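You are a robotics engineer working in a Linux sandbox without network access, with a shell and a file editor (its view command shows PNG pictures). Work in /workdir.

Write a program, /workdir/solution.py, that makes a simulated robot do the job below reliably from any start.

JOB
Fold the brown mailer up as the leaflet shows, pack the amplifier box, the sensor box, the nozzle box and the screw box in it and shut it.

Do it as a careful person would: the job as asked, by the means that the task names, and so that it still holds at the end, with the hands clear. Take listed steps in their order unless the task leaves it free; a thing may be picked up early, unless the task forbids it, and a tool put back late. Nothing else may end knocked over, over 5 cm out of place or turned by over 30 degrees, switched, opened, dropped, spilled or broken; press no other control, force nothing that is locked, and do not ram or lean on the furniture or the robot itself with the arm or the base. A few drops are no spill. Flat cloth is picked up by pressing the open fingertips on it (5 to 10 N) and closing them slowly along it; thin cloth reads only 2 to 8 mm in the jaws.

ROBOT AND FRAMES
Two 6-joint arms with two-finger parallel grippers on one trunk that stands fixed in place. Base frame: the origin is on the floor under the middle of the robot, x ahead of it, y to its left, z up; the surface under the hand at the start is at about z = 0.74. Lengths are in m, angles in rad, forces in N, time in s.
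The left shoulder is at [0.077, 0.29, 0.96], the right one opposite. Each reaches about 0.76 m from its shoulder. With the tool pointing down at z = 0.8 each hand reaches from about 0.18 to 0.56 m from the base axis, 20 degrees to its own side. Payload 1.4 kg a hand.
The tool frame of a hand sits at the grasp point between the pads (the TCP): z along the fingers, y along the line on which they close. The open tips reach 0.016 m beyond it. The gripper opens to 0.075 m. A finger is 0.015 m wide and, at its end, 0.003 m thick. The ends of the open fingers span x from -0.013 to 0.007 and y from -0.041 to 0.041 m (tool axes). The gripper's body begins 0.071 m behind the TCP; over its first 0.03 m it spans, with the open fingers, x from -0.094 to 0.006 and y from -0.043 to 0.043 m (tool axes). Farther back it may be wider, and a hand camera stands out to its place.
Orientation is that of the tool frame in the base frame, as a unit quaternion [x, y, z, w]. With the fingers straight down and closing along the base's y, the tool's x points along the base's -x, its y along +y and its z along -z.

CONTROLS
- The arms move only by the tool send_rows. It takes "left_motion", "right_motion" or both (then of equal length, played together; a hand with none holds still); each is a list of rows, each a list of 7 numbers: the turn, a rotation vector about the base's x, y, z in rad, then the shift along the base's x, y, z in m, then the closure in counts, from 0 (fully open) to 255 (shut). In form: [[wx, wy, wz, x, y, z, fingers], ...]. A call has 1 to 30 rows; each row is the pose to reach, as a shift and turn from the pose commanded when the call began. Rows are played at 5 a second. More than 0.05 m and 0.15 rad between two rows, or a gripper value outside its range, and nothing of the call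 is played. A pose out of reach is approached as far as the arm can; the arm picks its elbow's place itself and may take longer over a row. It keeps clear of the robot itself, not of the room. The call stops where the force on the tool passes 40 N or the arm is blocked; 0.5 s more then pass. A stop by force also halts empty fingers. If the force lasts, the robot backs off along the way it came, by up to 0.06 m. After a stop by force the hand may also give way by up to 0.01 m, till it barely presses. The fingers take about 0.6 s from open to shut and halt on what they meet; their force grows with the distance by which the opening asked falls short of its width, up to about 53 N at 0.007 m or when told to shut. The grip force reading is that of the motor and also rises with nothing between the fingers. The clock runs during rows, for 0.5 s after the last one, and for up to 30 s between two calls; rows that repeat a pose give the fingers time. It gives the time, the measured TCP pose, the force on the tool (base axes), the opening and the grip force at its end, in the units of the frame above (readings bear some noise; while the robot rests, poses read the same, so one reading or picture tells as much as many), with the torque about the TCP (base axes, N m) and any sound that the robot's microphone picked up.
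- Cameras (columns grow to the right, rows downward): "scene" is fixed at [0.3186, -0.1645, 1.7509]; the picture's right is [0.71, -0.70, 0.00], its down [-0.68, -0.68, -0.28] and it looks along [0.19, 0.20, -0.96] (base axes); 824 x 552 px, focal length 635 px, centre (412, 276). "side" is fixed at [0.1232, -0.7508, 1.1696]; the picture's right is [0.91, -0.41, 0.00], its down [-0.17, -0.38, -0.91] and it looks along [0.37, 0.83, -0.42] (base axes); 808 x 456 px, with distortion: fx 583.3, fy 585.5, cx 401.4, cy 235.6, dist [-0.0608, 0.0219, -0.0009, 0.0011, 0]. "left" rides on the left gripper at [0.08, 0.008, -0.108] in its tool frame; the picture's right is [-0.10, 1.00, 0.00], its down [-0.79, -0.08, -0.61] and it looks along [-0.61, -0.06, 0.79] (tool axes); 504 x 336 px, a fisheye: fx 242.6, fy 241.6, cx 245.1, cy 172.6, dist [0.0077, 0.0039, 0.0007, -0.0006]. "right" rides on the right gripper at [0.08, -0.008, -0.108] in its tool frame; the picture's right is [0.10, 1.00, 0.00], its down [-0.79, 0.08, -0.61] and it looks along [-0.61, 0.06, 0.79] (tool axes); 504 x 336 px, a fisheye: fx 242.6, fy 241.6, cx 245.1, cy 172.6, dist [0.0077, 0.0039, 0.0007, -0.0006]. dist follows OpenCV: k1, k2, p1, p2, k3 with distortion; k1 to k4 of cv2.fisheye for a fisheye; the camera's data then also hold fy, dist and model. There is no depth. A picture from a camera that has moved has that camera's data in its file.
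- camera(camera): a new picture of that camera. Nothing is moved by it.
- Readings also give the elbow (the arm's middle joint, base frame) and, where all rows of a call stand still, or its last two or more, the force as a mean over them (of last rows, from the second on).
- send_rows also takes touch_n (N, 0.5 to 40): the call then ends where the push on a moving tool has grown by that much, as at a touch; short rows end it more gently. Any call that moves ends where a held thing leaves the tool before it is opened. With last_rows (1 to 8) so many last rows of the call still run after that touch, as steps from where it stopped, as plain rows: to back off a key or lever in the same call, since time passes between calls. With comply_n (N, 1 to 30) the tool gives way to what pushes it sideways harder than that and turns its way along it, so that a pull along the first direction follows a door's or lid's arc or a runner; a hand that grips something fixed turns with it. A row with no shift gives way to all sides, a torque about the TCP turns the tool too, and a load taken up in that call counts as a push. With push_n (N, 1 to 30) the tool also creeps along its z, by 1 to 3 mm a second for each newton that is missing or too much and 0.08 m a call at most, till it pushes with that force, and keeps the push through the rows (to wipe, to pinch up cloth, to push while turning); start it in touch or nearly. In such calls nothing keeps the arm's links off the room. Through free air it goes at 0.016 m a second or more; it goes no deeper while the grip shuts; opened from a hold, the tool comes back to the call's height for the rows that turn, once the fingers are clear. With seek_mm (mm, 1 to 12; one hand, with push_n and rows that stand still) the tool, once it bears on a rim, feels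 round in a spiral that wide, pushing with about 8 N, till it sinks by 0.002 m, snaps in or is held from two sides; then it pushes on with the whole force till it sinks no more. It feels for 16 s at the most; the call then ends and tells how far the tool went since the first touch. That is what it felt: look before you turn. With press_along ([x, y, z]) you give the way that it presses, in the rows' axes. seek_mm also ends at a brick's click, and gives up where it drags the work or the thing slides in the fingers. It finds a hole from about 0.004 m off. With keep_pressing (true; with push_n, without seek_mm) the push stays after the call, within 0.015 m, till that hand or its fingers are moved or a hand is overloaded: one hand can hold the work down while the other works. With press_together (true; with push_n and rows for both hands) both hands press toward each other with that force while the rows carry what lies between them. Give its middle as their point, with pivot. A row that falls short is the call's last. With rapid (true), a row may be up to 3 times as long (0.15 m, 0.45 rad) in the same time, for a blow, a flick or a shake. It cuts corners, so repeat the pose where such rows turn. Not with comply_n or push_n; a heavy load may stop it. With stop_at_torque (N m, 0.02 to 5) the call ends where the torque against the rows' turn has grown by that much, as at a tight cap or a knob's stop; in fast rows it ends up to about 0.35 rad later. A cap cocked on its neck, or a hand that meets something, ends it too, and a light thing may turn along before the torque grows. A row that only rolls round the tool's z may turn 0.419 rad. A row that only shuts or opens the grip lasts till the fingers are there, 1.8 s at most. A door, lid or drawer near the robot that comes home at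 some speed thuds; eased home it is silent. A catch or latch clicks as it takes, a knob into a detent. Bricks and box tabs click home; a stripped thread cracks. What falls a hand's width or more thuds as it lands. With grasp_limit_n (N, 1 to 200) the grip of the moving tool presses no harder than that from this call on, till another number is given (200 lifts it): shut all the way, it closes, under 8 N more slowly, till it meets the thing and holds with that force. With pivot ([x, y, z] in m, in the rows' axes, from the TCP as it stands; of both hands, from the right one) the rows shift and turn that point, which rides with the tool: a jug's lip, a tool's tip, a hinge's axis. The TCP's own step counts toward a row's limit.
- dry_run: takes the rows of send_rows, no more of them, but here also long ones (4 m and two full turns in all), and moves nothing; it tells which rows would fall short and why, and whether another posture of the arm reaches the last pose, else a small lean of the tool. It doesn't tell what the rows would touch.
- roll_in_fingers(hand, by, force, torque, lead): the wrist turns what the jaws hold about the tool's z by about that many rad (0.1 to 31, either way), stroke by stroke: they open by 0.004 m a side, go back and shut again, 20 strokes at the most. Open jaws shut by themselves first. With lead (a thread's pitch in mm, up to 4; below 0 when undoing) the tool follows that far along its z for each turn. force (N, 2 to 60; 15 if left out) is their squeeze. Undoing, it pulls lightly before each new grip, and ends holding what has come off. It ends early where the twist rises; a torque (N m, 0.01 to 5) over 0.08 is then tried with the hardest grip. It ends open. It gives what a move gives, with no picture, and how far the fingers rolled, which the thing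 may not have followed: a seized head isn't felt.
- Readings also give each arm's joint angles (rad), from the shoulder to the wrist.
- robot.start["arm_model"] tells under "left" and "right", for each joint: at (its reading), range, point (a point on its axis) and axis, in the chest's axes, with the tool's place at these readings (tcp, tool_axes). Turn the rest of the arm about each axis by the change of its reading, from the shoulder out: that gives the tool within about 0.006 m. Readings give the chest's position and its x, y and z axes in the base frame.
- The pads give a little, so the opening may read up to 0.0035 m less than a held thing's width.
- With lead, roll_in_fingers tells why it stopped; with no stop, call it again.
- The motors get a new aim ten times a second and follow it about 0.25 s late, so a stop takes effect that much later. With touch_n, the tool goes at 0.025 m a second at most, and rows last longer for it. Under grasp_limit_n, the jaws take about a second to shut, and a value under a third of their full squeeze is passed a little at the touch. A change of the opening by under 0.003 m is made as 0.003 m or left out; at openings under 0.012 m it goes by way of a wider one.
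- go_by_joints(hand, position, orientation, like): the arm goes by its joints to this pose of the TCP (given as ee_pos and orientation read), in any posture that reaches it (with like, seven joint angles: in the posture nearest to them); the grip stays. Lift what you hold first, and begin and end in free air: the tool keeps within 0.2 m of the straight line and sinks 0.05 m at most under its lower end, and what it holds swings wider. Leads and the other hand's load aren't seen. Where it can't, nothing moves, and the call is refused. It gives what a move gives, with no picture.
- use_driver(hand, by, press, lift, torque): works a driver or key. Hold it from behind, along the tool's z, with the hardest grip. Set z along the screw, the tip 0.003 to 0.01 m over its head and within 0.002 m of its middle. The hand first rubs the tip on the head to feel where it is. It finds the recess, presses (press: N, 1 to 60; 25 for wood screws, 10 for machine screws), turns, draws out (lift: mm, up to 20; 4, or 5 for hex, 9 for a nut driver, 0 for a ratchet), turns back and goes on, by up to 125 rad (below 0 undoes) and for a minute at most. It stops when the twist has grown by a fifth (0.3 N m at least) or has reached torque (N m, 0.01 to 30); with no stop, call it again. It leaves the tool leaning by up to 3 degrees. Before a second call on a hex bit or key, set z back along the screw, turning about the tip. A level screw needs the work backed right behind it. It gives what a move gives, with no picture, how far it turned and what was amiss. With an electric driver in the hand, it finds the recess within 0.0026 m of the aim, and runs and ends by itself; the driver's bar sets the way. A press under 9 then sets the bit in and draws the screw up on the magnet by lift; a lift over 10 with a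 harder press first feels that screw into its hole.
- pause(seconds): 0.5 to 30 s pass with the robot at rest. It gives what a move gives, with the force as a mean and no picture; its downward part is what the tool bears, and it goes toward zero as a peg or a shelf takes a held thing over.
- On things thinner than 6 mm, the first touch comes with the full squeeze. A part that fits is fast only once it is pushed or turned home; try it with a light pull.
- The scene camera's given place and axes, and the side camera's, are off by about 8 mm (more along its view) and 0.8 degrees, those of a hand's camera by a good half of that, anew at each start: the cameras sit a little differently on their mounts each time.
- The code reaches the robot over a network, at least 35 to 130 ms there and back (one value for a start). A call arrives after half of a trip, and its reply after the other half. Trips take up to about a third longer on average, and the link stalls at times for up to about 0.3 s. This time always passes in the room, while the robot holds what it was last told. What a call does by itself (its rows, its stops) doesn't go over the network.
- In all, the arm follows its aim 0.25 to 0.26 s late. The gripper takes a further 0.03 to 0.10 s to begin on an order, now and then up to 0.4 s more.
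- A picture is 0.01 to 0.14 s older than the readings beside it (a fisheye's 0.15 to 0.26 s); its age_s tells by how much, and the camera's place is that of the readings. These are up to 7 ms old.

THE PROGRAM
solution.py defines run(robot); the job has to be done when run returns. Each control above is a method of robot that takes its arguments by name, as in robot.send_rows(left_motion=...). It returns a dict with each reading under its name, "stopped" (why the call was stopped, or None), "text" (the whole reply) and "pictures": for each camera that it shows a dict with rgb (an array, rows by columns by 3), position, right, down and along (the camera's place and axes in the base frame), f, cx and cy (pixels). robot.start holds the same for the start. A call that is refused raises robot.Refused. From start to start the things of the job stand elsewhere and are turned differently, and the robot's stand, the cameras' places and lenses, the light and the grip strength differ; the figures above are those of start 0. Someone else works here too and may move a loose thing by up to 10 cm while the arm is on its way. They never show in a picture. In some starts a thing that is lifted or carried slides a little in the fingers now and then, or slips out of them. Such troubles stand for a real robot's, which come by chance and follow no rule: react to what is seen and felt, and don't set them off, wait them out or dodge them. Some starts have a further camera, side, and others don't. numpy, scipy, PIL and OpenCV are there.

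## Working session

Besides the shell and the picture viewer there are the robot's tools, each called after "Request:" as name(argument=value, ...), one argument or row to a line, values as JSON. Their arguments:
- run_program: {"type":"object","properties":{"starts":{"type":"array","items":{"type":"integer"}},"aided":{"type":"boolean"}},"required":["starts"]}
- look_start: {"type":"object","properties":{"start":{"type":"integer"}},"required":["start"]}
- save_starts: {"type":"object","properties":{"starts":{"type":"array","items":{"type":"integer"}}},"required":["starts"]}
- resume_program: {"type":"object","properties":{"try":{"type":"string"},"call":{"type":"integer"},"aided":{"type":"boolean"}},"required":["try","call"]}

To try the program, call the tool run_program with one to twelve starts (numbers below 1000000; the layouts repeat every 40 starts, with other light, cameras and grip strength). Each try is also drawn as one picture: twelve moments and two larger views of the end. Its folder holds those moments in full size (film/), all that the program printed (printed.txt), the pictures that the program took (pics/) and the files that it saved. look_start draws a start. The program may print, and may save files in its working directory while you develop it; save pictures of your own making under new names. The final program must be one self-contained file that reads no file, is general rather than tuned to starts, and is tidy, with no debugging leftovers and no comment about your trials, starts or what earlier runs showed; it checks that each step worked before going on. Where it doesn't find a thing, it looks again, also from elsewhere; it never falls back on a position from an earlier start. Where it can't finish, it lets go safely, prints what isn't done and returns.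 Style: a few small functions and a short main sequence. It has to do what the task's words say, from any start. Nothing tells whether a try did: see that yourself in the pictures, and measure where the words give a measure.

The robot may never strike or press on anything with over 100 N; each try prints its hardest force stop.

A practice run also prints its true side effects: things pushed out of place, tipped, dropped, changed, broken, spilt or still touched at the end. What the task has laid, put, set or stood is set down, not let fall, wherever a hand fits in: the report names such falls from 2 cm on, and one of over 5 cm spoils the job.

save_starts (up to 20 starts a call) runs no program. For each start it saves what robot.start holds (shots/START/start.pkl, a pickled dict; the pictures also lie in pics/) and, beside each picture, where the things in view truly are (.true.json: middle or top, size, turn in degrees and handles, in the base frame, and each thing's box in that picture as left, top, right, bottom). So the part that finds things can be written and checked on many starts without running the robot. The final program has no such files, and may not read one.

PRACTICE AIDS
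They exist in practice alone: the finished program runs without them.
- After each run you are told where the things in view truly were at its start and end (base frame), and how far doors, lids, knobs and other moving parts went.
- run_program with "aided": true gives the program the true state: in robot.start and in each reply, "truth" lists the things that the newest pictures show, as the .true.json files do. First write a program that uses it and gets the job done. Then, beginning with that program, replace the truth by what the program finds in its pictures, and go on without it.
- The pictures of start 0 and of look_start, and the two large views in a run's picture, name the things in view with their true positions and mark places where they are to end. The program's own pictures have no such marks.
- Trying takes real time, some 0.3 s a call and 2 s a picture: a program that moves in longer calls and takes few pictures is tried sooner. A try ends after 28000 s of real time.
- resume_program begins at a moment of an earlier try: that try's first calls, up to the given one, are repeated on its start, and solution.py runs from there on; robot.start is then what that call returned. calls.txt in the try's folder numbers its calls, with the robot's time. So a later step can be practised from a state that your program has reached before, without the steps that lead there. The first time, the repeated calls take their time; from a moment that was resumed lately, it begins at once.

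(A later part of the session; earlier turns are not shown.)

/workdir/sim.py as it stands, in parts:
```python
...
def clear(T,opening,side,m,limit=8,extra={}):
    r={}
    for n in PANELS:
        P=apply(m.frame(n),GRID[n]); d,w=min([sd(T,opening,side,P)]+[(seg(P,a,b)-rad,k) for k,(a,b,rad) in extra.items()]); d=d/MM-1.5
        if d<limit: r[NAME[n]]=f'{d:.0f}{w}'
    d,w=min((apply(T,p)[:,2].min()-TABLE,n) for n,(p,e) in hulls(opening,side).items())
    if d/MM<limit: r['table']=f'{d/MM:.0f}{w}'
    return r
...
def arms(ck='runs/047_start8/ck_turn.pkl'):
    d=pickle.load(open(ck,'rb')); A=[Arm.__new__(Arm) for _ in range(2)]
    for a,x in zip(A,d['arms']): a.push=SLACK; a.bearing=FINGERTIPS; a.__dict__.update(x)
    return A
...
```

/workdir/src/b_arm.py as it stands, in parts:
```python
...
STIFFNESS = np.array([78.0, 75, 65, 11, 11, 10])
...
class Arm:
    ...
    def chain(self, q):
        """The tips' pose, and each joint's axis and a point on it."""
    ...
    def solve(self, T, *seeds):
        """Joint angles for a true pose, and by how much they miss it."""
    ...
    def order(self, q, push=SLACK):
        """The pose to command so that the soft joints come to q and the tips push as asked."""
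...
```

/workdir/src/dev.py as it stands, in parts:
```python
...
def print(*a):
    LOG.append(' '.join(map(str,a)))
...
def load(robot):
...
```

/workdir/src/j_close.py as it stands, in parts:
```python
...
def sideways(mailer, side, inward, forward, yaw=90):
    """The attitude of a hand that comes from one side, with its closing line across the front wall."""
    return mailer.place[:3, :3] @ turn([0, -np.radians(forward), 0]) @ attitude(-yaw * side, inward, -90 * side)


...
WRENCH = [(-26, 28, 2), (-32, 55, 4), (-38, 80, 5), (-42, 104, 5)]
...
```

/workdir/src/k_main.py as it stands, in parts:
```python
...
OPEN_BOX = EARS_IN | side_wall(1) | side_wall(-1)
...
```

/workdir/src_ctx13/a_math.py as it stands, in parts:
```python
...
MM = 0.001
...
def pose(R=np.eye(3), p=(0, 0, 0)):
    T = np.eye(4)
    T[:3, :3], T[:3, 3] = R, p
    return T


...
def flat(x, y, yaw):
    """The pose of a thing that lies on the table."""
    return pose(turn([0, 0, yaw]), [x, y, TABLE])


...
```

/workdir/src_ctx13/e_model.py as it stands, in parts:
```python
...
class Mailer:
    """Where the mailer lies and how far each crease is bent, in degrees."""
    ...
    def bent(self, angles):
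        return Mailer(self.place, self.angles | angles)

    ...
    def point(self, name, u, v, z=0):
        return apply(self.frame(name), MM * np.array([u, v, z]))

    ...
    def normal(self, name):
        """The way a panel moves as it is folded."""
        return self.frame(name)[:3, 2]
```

View /workdir/v/m.png

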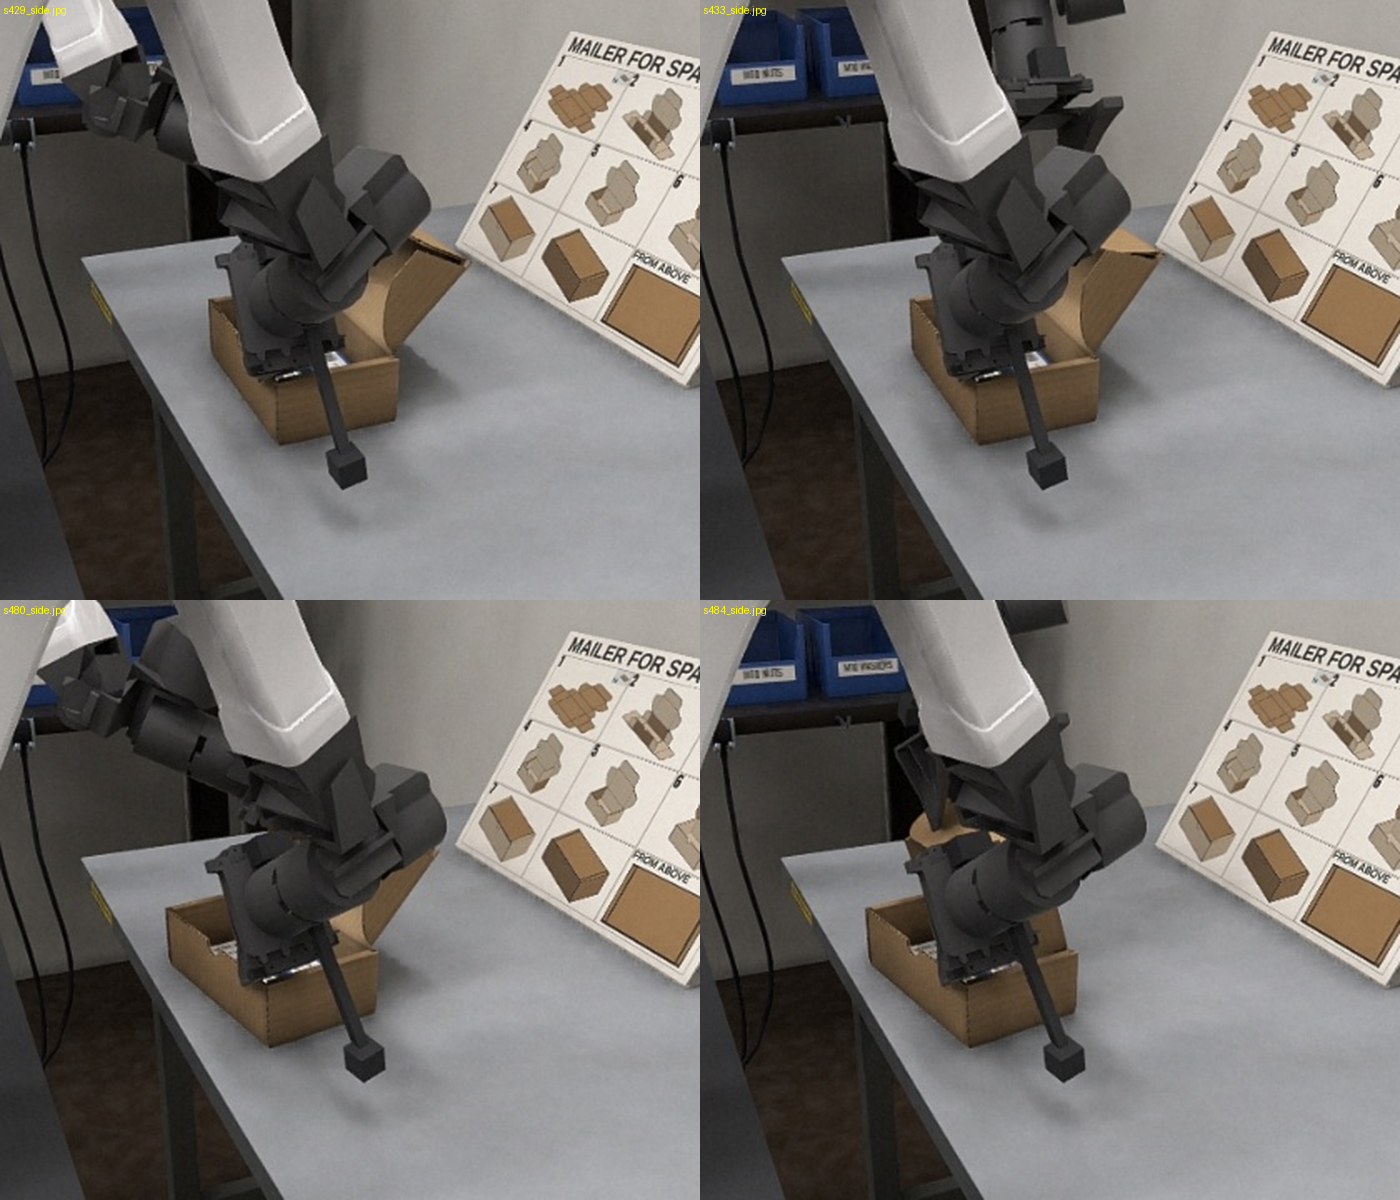

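```bash
cd /workdir; cat > t20.py <<'E'
from sim import *
import sys
for ck,x,y,yaw in (('runs/100_start0/ck_8.pkl',.422,-.009,-1),('runs/100_start0/ck_8.pkl',.395,-.002,10),('runs/100_start12/ck_8.pkl',.425,-.009,-2)):
    arm=arms(ck)[0]; arm.lead=np.zeros(6)
    mailer=Mailer(flat(x,y,np.radians(yaw)),{'front':90,'back':90,'lid':-22})
    def grip(lid, flap, force=0):
        shape, R = mailer.bent({"lid": lid, "flap": flap}), sideways(mailer, arm.side, 28, np.clip(lid + flap, 0, 62))
        return pose(R, shape.point("flap", 232, 33 * arm.side, 1.5)), -force * shape.normal("lid")
    arm.goal_joints=arm.home
    say(np.degrees(arm.limits).T, np.degrees(arm.offset))
    for row in [(-22,0,0)]+WRENCH:
        T,f=grip(*row); q,e=arm.solve(T); aim=arm.order(q,f)
        tips, axes, points = arm.chain(q)
        told = q - arm.offset + arm.lead + np.cross(axes, tips[:3,3] - points) @ f / STIFFNESS
        say(row,np.degrees(q-arm.offset),'told',np.degrees(told),'%.1f'%(e/MM))
E
python3 t20.py; python3 - <<'E'
import pickle
for s in (0,):
    L=pickle.load(open(f'/workdir/runs/100_start{s}/looks.pkl','rb'))
    print([l['n'] for l in L])
E
ls runs/100_start0/pics | tail -30 | tr '\n' ' '
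```

```text
[[-148.   -88.    21.8  -88.     2.  -118. ]
 [ 173.   118.   175.    88.   178.   118. ]] [-0.1  0.6 -0.  -3.7 -0.6  3.9]
(-22, 0, 0) [ 24.9  62.1  22.9  86.9  62.3 -72.5] told [ 24.7  62.8  22.5  87.3  61.9 -72.7] 24.9
(-26, 28, 2) [ 25.   62.2  22.9  86.9  62.9 -73.3] told [ 24.8  63.1  22.4  85.3  64.3 -74. ] 25.3
(-32, 55, 4) [ 29.2  38.1  73.7  38.9  75.5 -66.9] told [ 28.7  38.2  74.1  36.2  77.6 -67.2] 0.0
(-38, 80, 5) [ 32.1  29.8 100.1   4.9  84.5 -70.7] told [ 31.5  30.2 100.8   4.1  86.4 -71.2] 0.0
(-42, 104, 5) [ 34.9  32.2 117.8 -31.8  92.8 -78. ] told [ 34.3  34.  118.5 -30.2  94.  -78. ] 0.0
[[-148.   -88.    21.8  -88.     2.  -118. ]
 [ 173.   118.   175.    88.   178.   118. ]] [-0.1  0.6 -0.  -3.7 -0.6  3.9]
(-22, 0, 0) [ 25.5  45.7  53.8  67.1  67.5 -54.9] told [ 25.4  46.4  53.3  66.6  67.1 -55.2] 0.0
(-26, 28, 2) [ 25.9  43.5  58.2  63.2  68.7 -54.8] told [ 25.6  43.1  58.6  61.1  70.3 -55.4] 0.0
(-32, 55, 4) [ 30.6  27.8  90.3  30.6  82.4 -56.4] told [ 29.9  27.8  90.8  28.4  84.8 -57.3] 0.0
(-38, 80, 5) [ 35.   22.7 110.9   1.3  94.9 -61.6] told [ 34.1  23.  111.6   0.9  96.8 -62.1] 0.0
(-42, 104, 5) [ 39.   27.2 126.  -33.8 106.5 -71.5] told [ 38.3  29.  126.8 -32.2 107.6 -71.5] 0.0
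[[-148.   -88.    21.8  -88.     2.  -118. ]
 [ 173.   118.   175.    88.   178.   118. ]] [ 0.2  0.6 -0.2 -0.5  0.6 -0.8]
(-22, 0, 0) [ 24.7  61.7  22.9  86.9  60.3 -70.3] told [ 24.9  62.4  22.5  87.2  59.9 -70.6] 27.5
(-26, 28, 2) [ 26.4  62.3  22.9  79.7  64.7 -61.5] told [ 26.2  63.3  22.5  77.4  66.  -61.6] 2.4
(-32, 55, 4) [ 29.5  35.7  77.3  34.7  74.3 -62.7] told [ 29.   35.6  77.7  32.2  76.4 -63.6] 0.0
(-38, 80, 5) [ 32.4  27.6 103.    1.1  83.3 -66.5] told [ 31.8  27.9 103.6   0.4  85.1 -67.1] 0.0
(-42, 104, 5) [ 35.2  30.3 120.6 -35.8  91.4 -73.9] told [ 34.6  32.2 121.3 -34.1  92.6 -73.9] 0.0
[130, 135, 140, 144, 185, 207, 229, 235, 250, 265, 297, 323, 338, 348, 364, 380, 396, 411, 425, 461, 476, 515, 525]
483_side.json 483_side.png 493_side.json 493_side.png 495_side.json 495_side.png 502_left.json 502_left.png 508_side.json 508_side.png 509_scene.json 509_scene.png 517_left.json 517_left.png 523_side.json 523_side.png 527_side.json 527_side.png 535_side.json 535_side.png 548_side.json 548_side.png 550_side.json 550_side.png 557_left.json 557_left.png 561_side.json 561_side.png 568_left.json 568_left.png 
```

```bash
cd /workdir; cat > t20.py <<'E'
from sim import *
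arm=arms('runs/100_start0/ck_8.pkl')[0]; arm.lead=np.zeros(6)
W={('wing',1):91,('wing',-1):91}
for lean,v,f0 in ((28,33,0),(28,33,8),(40,33,0),(40,45,0),(48,45,0),(55,45,0)):
  for x in (.385,.42,.44):
    mailer=Mailer(flat(x,-.009,np.radians(-1)),OPEN_BOX|W|{'front':90,'back':90,'lid':-22})
    def grip(lid, flap, force=0):
        shape, R = mailer.bent({"lid": lid, "flap": flap}), sideways(mailer, arm.side, lean, np.clip(lid + flap, f0, 62))
        return pose(R, shape.point("flap", 232, v * arm.side, 1.5)), shape
    arm.goal_joints=arm.home; out=''
    for row in [(-22,0,0)]+WRENCH:
        T,shape=grip(*row); q,e=arm.solve(T); aim=arm.order(q)
        c=clear(T,.003,1,shape,12); c.pop('flap',0)
        out+=' | e%.0f el%.0f w%.0f %s'%(e/MM,np.degrees(q[2]),np.degrees(q[3]),c if x==.42 else '')
    say(lean,v,f0,x,out)
E
python3 t20.py; sed -n 140,279p src/g_fold.py
```

```text
28 33 0 0.385  | e0 el37 w75  | e0 el45 w69  | e0 el86 w30  | e0 el109 w-2  | e0 el126 w-39 
28 33 0 0.42  | e23 el23 w83 {'lid': '7f+0'} | e5 el23 w77 {'lid': '8f+0'} | e0 el74 w35 {'lid': '8f+0'} | e0 el101 w1 {'lid': '8f+0'} | e0 el118 w-36 {'lid': '7f-0'}
28 33 0 0.44  | e39 el23 w83  | e39 el23 w83  | e0 el67 w38  | e0 el95 w3  | e0 el114 w-34 
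28 33 8 0.385  | e0 el60 w57  | e0 el60 w57  | e0 el86 w30  | e0 el109 w-2  | e0 el126 w-39 
28 33 8 0.42  | e0 el39 w67 {'lid': '7f-0'} | e0 el39 w67 {'lid': '8f+0'} | e0 el74 w35 {'lid': '8f+0'} | e0 el101 w1 {'lid': '8f+0'} | e0 el118 w-36 {'lid': '7f-0'}
28 33 8 0.44  | e2 el23 w73  | e2 el23 w73  | e0 el67 w38  | e0 el95 w3  | e0 el114 w-34 
40 33 0 0.385  | e0 el57 w59  | e0 el61 w55  | e0 el94 w20  | e0 el115 w-11  | e0 el129 w-46 
40 33 0 0.42  | e0 el30 w73 {'lid': '6f+0'} | e0 el39 w66 {'lid': '7f+0'} | e0 el83 w25 {'lid': '7f+0'} | e0 el106 w-7 {'lid': '7f+0', 'Lw': '11f-1'} | e0 el121 w-42 {'lid': '6f-0', 'Lw': '3f-2'}
40 33 0 0.44  | e36 el23 w83  | e2 el23 w73  | e0 el76 w28  | e0 el100 w-5  | e0 el116 w-39 
40 45 0 0.385  | e0 el59 w59  | e0 el63 w55  | e0 el95 w20  | e0 el116 w-11  | e0 el131 w-46 
40 45 0 0.42  | e0 el34 w72 {'lid': '6f+0'} | e0 el42 w66 {'lid': '7f+0'} | e0 el84 w25 {'lid': '7f+0'} | e0 el107 w-7 {'lid': '7f+0', 'Lw': '11f-1'} | e0 el123 w-42 {'lid': '6f-0', 'Lw': '-4f-2'}
40 45 0 0.44  | e30 el23 w83  | e1 el23 w75  | e0 el77 w28  | e0 el102 w-5  | e0 el118 w-40 
48 45 0 0.385  | e0 el67 w51  | e0 el71 w48  | e0 el99 w14  | e0 el118 w-16  | e0 el131 w-50 
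48 45 0 0.42  | e0 el48 w61 {'lid': '7f+0'} | e0 el53 w56 {'lid': '7f+0'} | e0 el88 w19 {'lid': '7f+0'} | e0 el109 w-12 {'lid': '7f+0', 'Lw': '9f-1'} | e0 el123 w-45 {'lid': '6f-0', 'Lw': '-5f-1'}
48 45 0 0.44  | e0 el29 w71  | e0 el38 w64  | e0 el81 w22  | e0 el103 w-9  | e0 el118 w-43 
55 45 0 0.385  | e0 el74 w44  | e0 el77 w40  | e0 el102 w8  | e0 el119 w-21  | e0 el131 w-52 
55 45 0 0.42  | e0 el57 w53 {'lid': '6f-0'} | e0 el61 w49 {'lid': '6f+0'} | e0 el91 w14 {'lid': '6f+0'} | e0 el109 w-16 {'lid': '6f+0', 'Lw': '7f-1'} | e0 el122 w-48 {'lid': '6f+0', 'Lw': '-7f-1'}
55 45 0 0.44  | e0 el43 w60  | e0 el49 w55  | e0 el84 w17  | e0 el104 w-13  | e0 el117 w-45 

def push_round(hands, mailer, arm, wall, spot, angles):
    """Push a wall round its crease."""
    shapes = {angle: mailer.bent({wall: angle}) for angle in angles}
    steps = [(pose(inward(mailer, arm, np.interp(angle, [85, 135], [60, 45])), shape.point(wall, *spot)), SHUT, shape.frame(wall))
             for angle, shape in shapes.items()]
    keep_up(hands, arm, steps, (0, 0, 2), (-5, 0, 0), (5, 0, 15))


def flatten_wall(hands, mailer, arm, wall, spot):
    """Press a wall down and keep it there till its crease has set."""
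    hands.move({arm: wall_arc(mailer, arm, wall, spot, FLATTEN)}, speed=0.04)
    hands.pause(20)
    dbg(hands, 'flat')
    hands.move({arm: wall_arc(mailer, arm, wall, spot, EASE)}, speed=0.07)
    hands.move({arm: [back_off(arm.goal, 60), shifted(back_off(arm.goal, 60), [0, 0.12 * arm.side, 0])]}, speed=0.15)


def swing_lid(hands, mailer, arm):
    """Raise the tuck flap's edge off the table, take the flap and swing the lid and back wall up by it."""
    shapes = [mailer.bent({"back": min(0.3 * a, 5), "lid": a - min(0.3 * a, 5), "flap": min(0.3 * a, 7)})
              for a in (0, 3, 7, 12, 18, 24, 30, 36, 40)]
    path = edge_lift(inward(mailer, arm, 7), arm.side, shapes, "flap", (270, 0), mailer.point("back", 54, 0, 1.5), 10.5)
    follow(hands, {arm: path[:10]})
    hands.move({arm: path[10:]}, speed=0.1)
    dbg(hands, 'lifted')
    R = inward(mailer, arm, 60)
    ready, under = (pose(R, mailer.point("floor", u, 0, 6) - arm.side * R[:, 1] * 0.0275) for u in (290, 242))
    hands.move({arm: [(above(ready, 45), 0.055), above(ready, 15)]})
    hands.move({arm: [ready, under]}, speed=0.04)

    def swung(back, lid, force=1):
        shape = mailer.bent({"back": back, "lid": lid})
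        return (pose(inward(mailer, arm, max(18, 90 - back - lid)), shape.point("flap", 237, 0, 1.5)),
                force * (3 * shape.normal("flap") + 2 * shape.outward("flap")))

    hands.move({arm: [(swung(8, 12)[0], 0.015), SHUT, swung(10, 14, 0), swung(25, 15), swung(45, 15), swung(75, 12)]}, speed=0.1)
    dbg(hands, 'swung')
    check_pinch(arm)
    hands.move({arm: [swung(45, 12, 0), 0.05, back_off(swung(45, 12)[0], 70)]})


def bend_lid_back(hands, mailer, arm):
    """While the back wall is held down, push the lid up and back, so that it will stand clear of the opening."""
    R = inward(mailer, arm, 58)
    path = [touch(mailer.bent({"back": 138, "lid": angle}), "lid", (207, 0), R, force)
            for angle, force in ((10, 0), (-15, 0), (-40, -2.5))]
    hands.move({arm: [SLACK, back_off(arm.goal, 90), *path]})
    hands.pause(10)
    dbg(hands, 'lid back')
    hands.move({arm: [(back_off(arm.goal, 170), SLACK)]})


def fold_back(hands, mailer):
    arm, holder = lid_and_front_hand(hands, mailer)
    lying, mailer = mailer.angles["back"] < 18, Mailer(mailer.place)
    hold = pose(inward(mailer, holder, 58), mailer.point("floor", -10, 0, 4))
    follow(hands, {holder: press_path(hold, along(mailer.place, 5, 0, -15))})
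    if lying:
        swing_lid(hands, mailer, arm)
    way_under = [wall_arc(mailer, arm, "back", (u, 0), [(angle, lean, 0, 0)])[0][0]
                 for u, angle, lean in ((304, 25, 50), (224, 10, 60), (109, 28, 60))]
    follow(hands, {arm: [(way_under[0], SHUT), *way_under[1:]]}, 0.15)
    push_round(hands, mailer, arm, "back", (104, 0), range(40, 131, 15))
    hands.move({arm: wall_arc(mailer, arm, "back", (104, 0), [(138, 30, 15, 0.45)])})
    dbg(hands, '138')
    bend_lid_back(hands, mailer, holder)
    flatten_wall(hands, mailer, arm, "back", (104, 0))


def under_front(mailer, arm, *places):
    """The way of a finger through these distances from the front wall's crease and angles over the table."""
    return [wall_arc(mailer, arm, "front", (-54 - radius, 30 * arm.side), [(angle, 60, 0, 0)])[0] for radius, angle in places]


def prop_front(hands, mailer, lifter, arm):
    """Lift the mailer by its tuck flap and lower it with its front wall on a finger."""
    slope = 90 - mailer.angles["back"] - mailer.angles["lid"]
    grip = pose(turn(mailer.place[:3, 1] * np.radians(slope)) @ facing(mailer, 0, 10, 0), mailer.point("flap", 240, 0, 1.5))
    down = shifted(grip, along(mailer.place, -0.018, 0, 0.004))
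    hands.travel({lifter: [(above(back_off(grip, 50), 20), OPEN)], arm: [(*under_front(mailer, arm, (110, 25))[0], SHUT)]})
    hands.move({lifter: [grip, SHUT, grip]})
    check_pinch(lifter)
    try:
        hands.move({lifter: [above(grip, 25), above(down, 80)]})
        dbg(hands, 'lifted')
        hands.move({arm: under_front(mailer, arm, (85, 7), (32, 16))}, speed=0.06)
    finally:
        hands.move({lifter: [down, 0.03, OPEN, back_off(down, 60)]})
    dbg(hands, 'propped')


def hold_inside(hands, mailer, arm, u):
    """Press on the floor, from above the lid."""
    T, middle = (pose(facing(mailer, 0, 34, 0), mailer.point("floor", at_u, 10 * arm.side, 4)) for at_u in (u, 0))
    hands.travel({arm: [(above(middle, 230), SHUT), above(middle, 90), above(T, 34)]})
    hands.move({arm: [above(T, 28), above(T, 23), above(T, 18), *landing(T), 17 * DOWN]}, speed=0.07)
    dbg(hands, 'held')


def start_front(hands, mailer):
    """Bend the front wall so far that it stays half up. This needs the floor held close to it."""
    holder, arm = lid_and_front_hand(hands, mailer)
    prop_front(hands, Mailer(mailer.place, {name: mailer.angles[name] for name in ("back", "lid")}), holder, arm)
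    mailer = Mailer(shifted(mailer.place, along(mailer.place, 0.006, 0, 0)))
    hold_inside(hands, mailer, holder, -20)
    push_round(hands, mailer, arm, "front", (-97, 30 * arm.side), range(20, 81, 15))
    dbg(hands, 'half')
    hands.move({arm: under_front(mailer, arm, (46, 50), (46, 22), (110, 22))})
    hands.move({holder: [SLACK, above(holder.goal, 230)]})


def fold_front(hands, mailer):
    holder, arm = lid_and_front_hand(hands, mailer)
    mailer, spot = Mailer(mailer.place), (-100, 30 * arm.side)
    hold_inside(hands, mailer, holder, 9)
    follow(hands, {arm: [(*under_front(mailer, arm, (110, 22))[0], SHUT), *under_front(mailer, arm, (85, 12), (46, 15))]})
    push_round(hands, mailer, arm, "front", spot, range(40, 131, 15))
    hands.move({arm: wall_arc(mailer, arm, "front", spot, [(139, 44, 13, 0.45)])}, speed=0.07)
    dbg(hands, '139')
    check(tip_in(mailer, arm)[2] > 10, "the finger has slid down the front wall")
    hands.move({holder: [SLACK, above(holder.goal, 230)]})
    flatten_wall(hands, mailer, arm, "front", (-105, 30 * arm.side))


def carry(hands, mailer, place, arm):
    """Lift the mailer by its tuck flap and set it down at this place."""
    def grip(share):
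        shape = Mailer(between(mailer.place, place, share), mailer.angles)
        return shape.frame("flap") @ pose(turn([0, np.radians(87), 0]) @ attitude(-90 * arm.side, 67, -90 * arm.side),
                                          MM * np.array([243, 40 * arm.side, 1.5]))

    hands.travel({arm: [(above(back_off(grip(0), 30), 50), OPEN)]})
    hands.move({arm: [grip(0), SHUT, grip(0)]})
    check_pinch(arm)
    try:
        hands.move({arm: [above(grip(share), 55) for share in (0, 0.33, 0.66, 1)]}, carrying=True)
    finally:
        down = shifted(arm.goal, [0, 0, grip(1)[2, 3] + 0.003 - arm.goal[2, 3]])
        hands.move({arm: [down, 0.03, OPEN, above(back_off(down, 60), 40)]})
```

```bash
cd /workdir; for d in runs/09[0-8]_start* runs/100_start*; do [ -f $d/log.txt ] && grep -aA1 -E "^\[[0-9]+\] (V|in):" $d/log.txt | grep -av '^--' | paste - - | sed -E 's/\| .* w / w /; s/[LR][a-z]+=\S+ //g; s/[FB]=\S+ //g' | cut -c1-60 | tr '\n' ';' | sed "s|^|$d |; s|$|\n|"; done; sed -n 1,60p src/d_calib.py | head -5; grep -n "def attempt" -A32 src/d_calib.py; grep -n "def draw_back" -A22 src/d_calib.py; grep -n "def park" -A14 src/d_calib.py
```

```text
runs/092_start3 [386] in:   w 41.8 g 0.0 rot 5.9;
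runs/093_start6 [382] in: lid=60 flap=107  w 42.1 g 4.1 rot 2.4;
runs/094_start6 [377] V: lid=38 flap=126  w 32.4 g 2.6 rot 3.4;[384] in: lid=72 flap=120  w 33.5 g 4.7 rot 1.3;
runs/095_start6 [377] V: lid=17 flap=151  w 24.2 g 2.2 rot 1.9;[384] in: lid=58 flap=154  w 25.4 g 4.4 rot 1.6;
runs/096_start6 [375] V: lid=27 flap=118  w 42.1 g 1.9 rot 2.2;[377] V: lid=22 flap=142  w 32.4 g 1.8 rot 1.5;[381] in: lid=63 flap=149  w 30.0 g 3.9 rot 1.4;
runs/097_start6 [375] V: lid=30 flap=110  w 42.1 g 2.3 rot 2.7;[377] V: lid=37 flap=118  w 32.0 g 3.2 rot 4.1;[380] V: lid=36 flap=138  w 22.2 g 3.0 rot 1.5;[384] in: lid=72 flap=136  w 22.6 g 4.6 rot 1.3;
runs/098_start10 [379] V: lid=27 flap=111  w 41.8 g 2.7 rot 2.1;[381] V: lid=15 flap=142  w 33.1 g 1.3 rot 1.8;[385] in: lid=37 flap=148  w 31.0 g 3.7 rot 4.3;[405] V: lid=8 flap=131  w 41.8 g 0.7 rot 4.0;[409] in: lid=40 flap=134  w 42.1 g 2.3 rot 3.8;[429] V: lid=11 flap=127  w 41.4 g 0.3 rot 3.6;[433] in: lid=71 flap=137  w 41.8 g 2.4 rot 1.2;
runs/098_start4 [410] V: lid=26 flap=118  w 41.6 g 2.5 rot 1.9;[412] V: lid=18 flap=143  w 33.2 g 1.2 rot 1.8;[416] in: lid=37 flap=144  w 33.6 g 3.0 rot 4.0;[436] V: lid=14 flap=131  w 41.6 g 0.9 rot 3.6;[440] in: lid=66 flap=139  w 42.0 g 2.2 rot 1.3;[462] V: lid=22 flap=126  w 42.4 g 0.4 rot 3.6;[466] in: lid=75 flap=132  w 42.4 g 2.7 rot 1.9;
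runs/098_start7 [353] V: flap=104 lid=28  w 41.9 g 1.4 rot 2.1;[355] V: flap=121 lid=34  w 32.8 g 2.9 rot 4.1;[359] in: flap=109 lid=74  w 33.1 g 4.4 rot 1.8;
runs/098_start9 [374] V: lid=25 flap=117  w 42.3 g 1.7 rot 2.5;[376] V: lid=27 flap=132  w 33.5 g 1.6 rot 2.6;[380] in: lid=71 flap=132  w 33.8 g 3.4 rot 1.1;
runs/100_start0 [442] V: lid=-29 flap=69  w 31.6 g 0.1 rot 1.3;[452] in: lid=-29 flap=69?  w 34.7 g 0.0 rot 1.2;[493] V: lid=18 flap=132  w 30.6 g 1.8 rot 1.0;[505] in: lid=72 flap=129  w 35.0 g 3.4 rot 0.9;
runs/100_start12 [440] V: lid=23 flap=136  w 32.4 g 2.0 rot 1.5;[454] in: lid=71 flap=133  w 34.7 g 3.0 rot 1.5;
# ---------------------------------------------------------------- calibration

APEX = np.array([0.0045, 0.0025, 0.0])
ERROR_SIZES = np.repeat([0.008, 0.012, 0.045, 0.003, 0.014, 0.005, 0.001], [1, 2, 3, 3, 2, 3, 3])
# The hand's yaw, lean and its bearing, then its place from the blank's middle in mm.
34:def attempt(hands, step, *arguments):
35-    """Do a step and take the hands aside. Returns whether it went through."""
36-    try:
37-        step(hands, *arguments)
38-    except Failed as trouble:
39-        print('TROUBLE', step, repr(trouble)[:150])
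40-        dbg(hands, 'trouble', ('scene',))
41-        draw_back(hands)
42-        return False
43-    finally:
44-        park(hands)
45-    return True
46-
47-
48-def find_apex(views, guess):
49-    """The pixel of a fingertip's point, which stays dark in all of a hand's pictures."""
50-    grey = np.median([v.grey for v in views], 0)
51-    column, row = np.int32(guess)
52-    patch = cv2.resize(grey[row - 16:row + 20, column - 16:column + 16], None, fx=8, fy=8,
53-                       interpolation=cv2.INTER_CUBIC)
54-    dark = patch < (np.percentile(patch, 4) + np.percentile(patch, 70)) / 2
55-    _, labels, stats, _ = cv2.connectedComponentsWithStats(np.uint8(dark))
56-    rows, columns = np.nonzero(labels == 1 + stats[1:, cv2.CC_STAT_AREA].argmax())
57-    top = rows < rows.min() + 12
58-    return np.array([column - 16 + (columns[top].mean() + 0.5) / 8, row - 16 + rows.min() / 8])
59-
60-
61-def fit_lens(views, nominal):
62-    """The hand camera's true pose on the hand, from where it sees the open fingertips."""
63-    tips = np.array([APEX * [1, s, 1] + [0, s * OPEN / 2, 0] for s in (-1, 1)])
64-    seen = np.array([find_apex(views, p) for p in views[0].project(tips, nominal)])
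65-    fit = least_squares(lambda x: np.r_[(views[0].project(tips, nudge(nominal, x)) - seen).ravel() / 0.3,
66-                                        x[:3] / 0.004, x[3:] / 0.003], np.zeros(6))
23:def draw_back(hands):
24-    """Let go and take the hands out of the work along their fingers, the one that holds it down last."""
25-    for arm in sorted(hands.both, key=lambda arm: -arm.push[2]):
26-        arm.bearing = FINGERTIPS
27-        if arm.goal[2, 3] < TABLE + 0.3 and gap(arm.goal, rest_pose(arm))[0] > 0.1:
28-            opening = min(OPEN, arm.width + 0.02 * (arm.opening < arm.width - MM))
29-            for step in ((SLACK, opening), above(back_off(arm.goal, 70), 15)):
30-                with suppress(Stopped):
31-                    hands.move({arm: [step]}, grasp_limit_n=200)
32-
33-
34-def attempt(hands, step, *arguments):
35-    """Do a step and take the hands aside. Returns whether it went through."""
36-    try:
37-        step(hands, *arguments)
38-    except Failed as trouble:
39-        print('TROUBLE', step, repr(trouble)[:150])
40-        dbg(hands, 'trouble', ('scene',))
41-        draw_back(hands)
42-        return False
43-    finally:
44-        park(hands)
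45-    return True
17:def park(hands, *arms):
18-    """Lift the hands and take them aside, out of the cameras' way."""
19-    arms = arms or hands.both
20-    hands.travel({arm: [at_least(arm.goal, 0.18), rest_pose(arm)] for arm in arms})
21-
22-
23-def draw_back(hands):
24-    """Let go and take the hands out of the work along their fingers, the one that holds it down last."""
25-    for arm in sorted(hands.both, key=lambda arm: -arm.push[2]):
26-        arm.bearing = FINGERTIPS
27-        if arm.goal[2, 3] < TABLE + 0.3 and gap(arm.goal, rest_pose(arm))[0] > 0.1:
28-            opening = min(OPEN, arm.width + 0.02 * (arm.opening < arm.width - MM))
29-            for step in ((SLACK, opening), above(back_off(arm.goal, 70), 15)):
30-                with suppress(Stopped):
31-                    hands.move({arm: [step]}, grasp_limit_n=200)
```

```bash
cd /workdir; cat src/f_look.py
```

```text
# ---------------------------------------------------------------- finding things

SIZES = {"amplifier": (84, 36), "sensor": (56, 38), "nozzle": (72, 28), "screw": (46, 34)}
COLOURS = {"amplifier": (175, 172, 168), "nozzle": (190, 155, 55), "screw": (50, 110, 65), "sensor": (45, 80, 145)}
GREY, BROWN, LABEL, PRINT = (118, 122, 128), (115, 88, 60), (190, 188, 184), (150, 148, 145)
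BOX_HEIGHT = 0.018
TABLE_SIZE = np.array([0.445, 0.85])
SQUARE = np.array([(1, 1), (1, -1), (-1, -1), (-1, 1)]) / 2


def box_picture(name, ground, yaw, foot, cell):
    """How a box looks in a plan of its top, in which its foot appears shifted."""
    size = MM * np.array(SIZES[name])
    half = int((np.linalg.norm(size) / 2 + 0.004) / cell)
    picture = np.full((4 * (2 * half + 1),) * 2 + (3,), ground, np.uint8)
    top, label, text = (SQUARE * size * share @ turn([0, 0, yaw])[:2, :2].T for share in (1, 0.84, (0.7, 0.58)))
    for corners, colour in ((np.r_[top, top + foot], 0.65 * np.array(COLOURS[name])), (top, COLOURS[name]),
                            (label, LABEL), (text, PRINT)):
        hull = cv2.convexHull(np.int32(16 * (4 * (corners[:, ::-1] / cell + half) + 1.5)))
        cv2.fillConvexPoly(picture, hull, tuple(map(float, colour)), shift=4)
    return cv2.resize(picture, None, fx=0.25, fy=0.25, interpolation=cv2.INTER_AREA).astype(np.float32)


def tints(rgb):
    """Brightness and two colour differences, on a scale on which the light only adds a constant."""
    return np.log(cv2.GaussianBlur(rgb, (0, 0), 0.7) + 8) @ np.float32([[0.3, 0.7, -0.6], [0.3, 0, 1.2], [0.3, -0.7, -0.6]])


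def match_box(view, name, ground, low, high, cell, yaws):
    """The pose in a rectangle of the table at which the picture looks most like a box, and how much so."""
    xs, ys = (np.arange(a - 0.05, b + 0.05, cell) for a, b in zip(low, high))
    plan = tints(view.plan(view.rgb, xs, ys, TABLE + BOX_HEIGHT).astype(np.float32))
    sight = view.T[:3, 3] - np.r_[np.add(low, high) / 2, TABLE]
    best = -1, None
    for yaw in yaws:
        picture = box_picture(name, ground, yaw, BOX_HEIGHT * sight[:2] / sight[2], cell)
        near = cv2.dilate(np.uint8((picture != ground).any(2)), np.ones((2 * round(0.004 / cell) + 1,) * 2))
        scores = cv2.matchTemplate(plan, tints(picture), cv2.TM_CCOEFF_NORMED, mask=near if ground == BROWN else None)
        _, score, _, (j, i) = cv2.minMaxLoc(np.nan_to_num(scores, posinf=0))
        if score > best[0]:
            best = score, flat(xs[i + len(picture) // 2], ys[j + len(picture) // 2], yaw)
    return best


def find_box(view, name, low, high, ground=GREY):
    """A box's pose and how well it is seen."""
    _, box = match_box(view, name, ground, low, high, 0.003, np.radians(np.arange(0, 180, 10)))
    return match_box(view, name, ground, box[:2, 3] - 0.005, box[:2, 3] + 0.005, MM,
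                     yaw_of(box) + np.radians(np.arange(-12, 13, 1.5)))


def rises(grey):
    """How much a plan's brightness rises at each of its rows."""
    rise = np.clip(np.log(grey[4:] + 4) - np.log(grey[:-4] + 4), -0.5, 0.5)
    return np.pad((rise * (grey[4:] * grey[:-4] > 0)).mean(1), 2)


def find_table(grey, view, blank):
    """The table's part before the leaflet, as its near right and its far left corner."""
    cell, (x, y) = 0.002, blank[:2, 3]
    deep, wide = np.int32(np.round(TABLE_SIZE / cell))
    xs = x + np.arange(-0.3, TABLE_SIZE[0], cell)
    edge, foot = (rises(view.plan(grey, xs, y + np.arange(-half, half, cell))) for half in (0.38, 0.15))
    near = xs[np.argmax(edge[:-deep] + 0.3 * foot[deep:])]
    ys = y + np.arange(-0.6, 0.6, cell)
    sides = rises(view.plan(grey, near + np.arange(0.03, 0.55, cell), ys).T)
    right = ys[np.argmax(sides[:-wide] - sides[wide:])]
    return np.array([near, right]), np.array([near, right]) + TABLE_SIZE


def work_places(table, blank):
    """Where the mailer is folded: first with its lid to one side, then with it away from the robot."""
    (near, right), (_, left) = table
    side = np.sign(blank[1, 0])
    y = np.clip([-0.06 * side, 0], right + 0.25, left - 0.25)
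    return flat(np.clip(near + 0.19, 0.39, 0.44), y[0], side * np.pi / 2), flat(max(0.39, near + 0.1), y[1], 0)


def cover(view, solids, zoom=1):
    """The pixels that these convex solids hide."""
    mask = np.zeros(np.multiply(view.grey.shape, zoom), np.uint8)
    pixels = np.int32(16 * np.clip(zoom * view.project(np.concatenate(solids)) - 0.5, -5000, 5000))
    for corners in np.split(pixels, np.cumsum([len(solid) for solid in solids])[:-1]):
        cv2.fillConvexPoly(mask, cv2.convexHull(corners), 1, shift=4)
    return mask


def filled(card):
    """Count what is enclosed by card as card."""
    outlines, _ = cv2.findContours(np.uint8(card > 0), cv2.RETR_EXTERNAL, cv2.CHAIN_APPROX_SIMPLE)
    inside = cv2.drawContours(np.zeros(card.shape, np.uint8), outlines, -1, 1, cv2.FILLED)
    return np.where(cv2.erode(inside, np.ones((5, 5))), 1, card)


def fit_mailer(view, card, expected, first):
    """Shift, turn and bend the expected mailer till it covers the card in the picture and nothing else.
    Returns how well it does so, and the mailer."""
    ears = [name for name in PANELS if "ear" in name[0]]
    names = ["back", "lid"] + ears
    names += [name for name in PANELS if name not in names and name != "floor"]
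    if expected.angles["inner", 1] == expected.angles["inner", -1] == 90:
        names = ["back", "lid", "flap", ("wing", 1), ("wing", -1)]
    cost = np.array([1, 1, 2] + [0.3 if name in ears else {"lid": 1.5, "back": 10}.get(name, 4) for name in names])
    moves = list(np.eye(len(cost)))
    moves.insert(5, moves[3] - moves[4])
    card = cv2.resize(card, None, fx=2, fy=2)

    def shape(x):
        return Mailer(expected.place @ pose(turn([0, 0, x[2] / 150]), [x[0] * MM, x[1] * MM, 0]),
                      expected.angles | {name: expected.angles[name] + by for name, by in zip(names, x[3:])})

    def score(x):
        solids = shape(x).solids()
        if min(solid[:, 2].min() for solid in solids) < TABLE - 0.0015:
            return -np.inf
        mask = cover(view, solids, 2)
        return cv2.mean(card, mask)[0] * cv2.countNonZero(mask) / 4 - cost @ np.abs(x)

    x = np.zeros(len(cost))
    best = score(x)
    for count, steps in (first, (10, (12, 6, 3, 1.5)), (None, (6, 3, 1.5, 0.7))):
        for step in steps:
            before = -np.inf
            while best > before + 3:
                before = best
                for move, by in product(moves[:count], (step, -step)):
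                    while (new := score(x + by * move)) > best:
                        x, best = x + by * move, new
    return best, shape(x)


def search_mailer(view, card, place, shapes):
    """The best fit among these shapes and the share of the card that it explains. The search widens as
    long as that share is small. The first shape is the likeliest."""
    far, area, fits = (64, 32, 16, 8, 4, 2), max(1.0, card[card > 0].sum()), []
    searches = [(0, (6, (4, 2)), 0.95), (0, (3, far), 0.95), (0, (2, far[:4]), 0.88)]
    for yaw, first, enough in searches + [(yaw, (3, far), 0.88) for yaw in (40, -40, 80, -80)]:
        for angles in shapes:
            score, mailer = fit_mailer(view, card, Mailer(turned(place, yaw), angles), first)
            fits.append((score / area + 0.005 * (angles is shapes[0]), mailer))
        share, mailer = max(fits, key=lambda fit: fit[0])
        if share > enough:
            break
    return share, mailer


def card_between(view, table, card):
    """For each pixel 1 where it is as brown as card and -1 where it is as grey as the table."""
    return np.float32(np.clip(4 * (view.brown - (table + card) / 2) / (card - table), -1, 1))


class Eye:
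    """The calibrated scene camera, and what it has learnt of the room from its first picture."""

    def __init__(self, hands, view, blank):
        self.hands, self.T = hands, view.T
        self.table = low, high = find_table(view.grey * self.free(view), view, blank)
        self.places = work_places(self.table, blank)
        corners = (low + high + [0.2, 0]) / 2 + SQUARE * (high - low + [0.17, -0.03])
        top = cover(view, [np.c_[corners, np.full(4, TABLE)]]) > 0
        card = cover(view, Mailer(blank).solids())
        self.brown = np.median(view.brown[top & (card == 0)]), np.median(view.brown[card > 0])
        self.dark = np.where(top, -1.0, 0.5) * np.median(view.grey[card > 0])
        drawings = np.uint8(self.card(view) > -0.3) > cv2.dilate(card, np.ones((7, 7)))
        self.plain = 1 - cv2.dilate(np.uint8(drawings), np.ones((3, 3)))

    def free(self, view):
        return 1 - cover(view, [solid for arm in self.hands.both for solid in arm.solids()])

    def card(self, view):
        return np.float32(np.clip((view.grey - self.dark) / 15, -1, card_between(view, *self.brown)))

    def view(self, arm=None):
        if arm:
            self.hands.pause()
            return View(self.hands.picture(arm.name), arm.true_pose() @ arm.lens)
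        return View(self.hands.picture("scene"), self.T)

    def side_look(self, arm, place):
        """A slanting view from a hand's camera, and where it shows card against the table."""
        T = pose(attitude(-90 * arm.side, 27, -90 * arm.side), place[:3, 3] + [0, 0.17 * arm.side, 0.185])
        self.hands.travel({arm: [(T, OPEN)]})
        view = self.view(arm)
        park(self.hands, arm)
        low, high = self.table
        top = cover(view, [np.array(list(product(*np.linspace(low + 0.01, high - 0.01, 12).T, [TABLE])))]) > 0
        top &= view.grey > 0.35 * np.median(view.grey[top])
        table = np.median(view.brown[top])
        return view, top * card_between(view, table, max(table + 0.08, np.percentile(view.brown[top], 97)))

    def mailer(self, place, *shapes, from_side=False):
        """The mailer as it lies now, sought from this place. The hands' cameras look for it if the
        scene camera fails, or if its height matters."""
        for arm in (None, *self.hands.both)[from_side:]:
            if arm:
                view, card = self.side_look(arm, place)
            else:
                view = self.view()
                card = self.card(view) * self.plain * self.free(view)
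            share, mailer = search_mailer(view, filled(card), place, shapes)
            dbg_look(self, view, card, place, shapes, share, mailer, arm)
            if share > 0.78:
                return mailer
        raise Failed("the mailer does not look as it should")

    def boxes(self, names):
        """Where these boxes are on the table. The hands' cameras look for what the scene camera misses."""
        found, (low, high) = {}, self.table
        for arm in (None, *self.hands.both):
            if arm:
                self.hands.travel({arm: [pose(attitude(0, 5, 0), [0.42, 0.25 * arm.side, 1.0])]})
            view = self.view(arm)
            if arm:
                park(self.hands, arm)
            matches = {name: find_box(view, name, low, high + [0.1, 0]) for name in SIZES.keys() - found.keys()}
            for name, (score, box) in sorted(matches.items(), key=lambda match: -match[1][0]):
                print('   box', name, '%.2f' % score, box[:2, 3] / MM)
                if score > 0.6 and all(gap(box, other)[0] > 0.025 for other in found.values()):
                    found[name] = box
            if found.keys() >= set(names):
                break
        return {name: found[name] for name in names if name in found}

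    def packed(self, mailer, name):
        middle, reach = mailer.place[:2, 3], np.array([0.035, 0.065])
        score, box = find_box(self.view(), name, middle - reach, middle + reach, BROWN)
        print('   packed', name, '%.2f' % score, apply(inverse(mailer.place), box[:3, 3]) / MM)
        return score > 0.62
```

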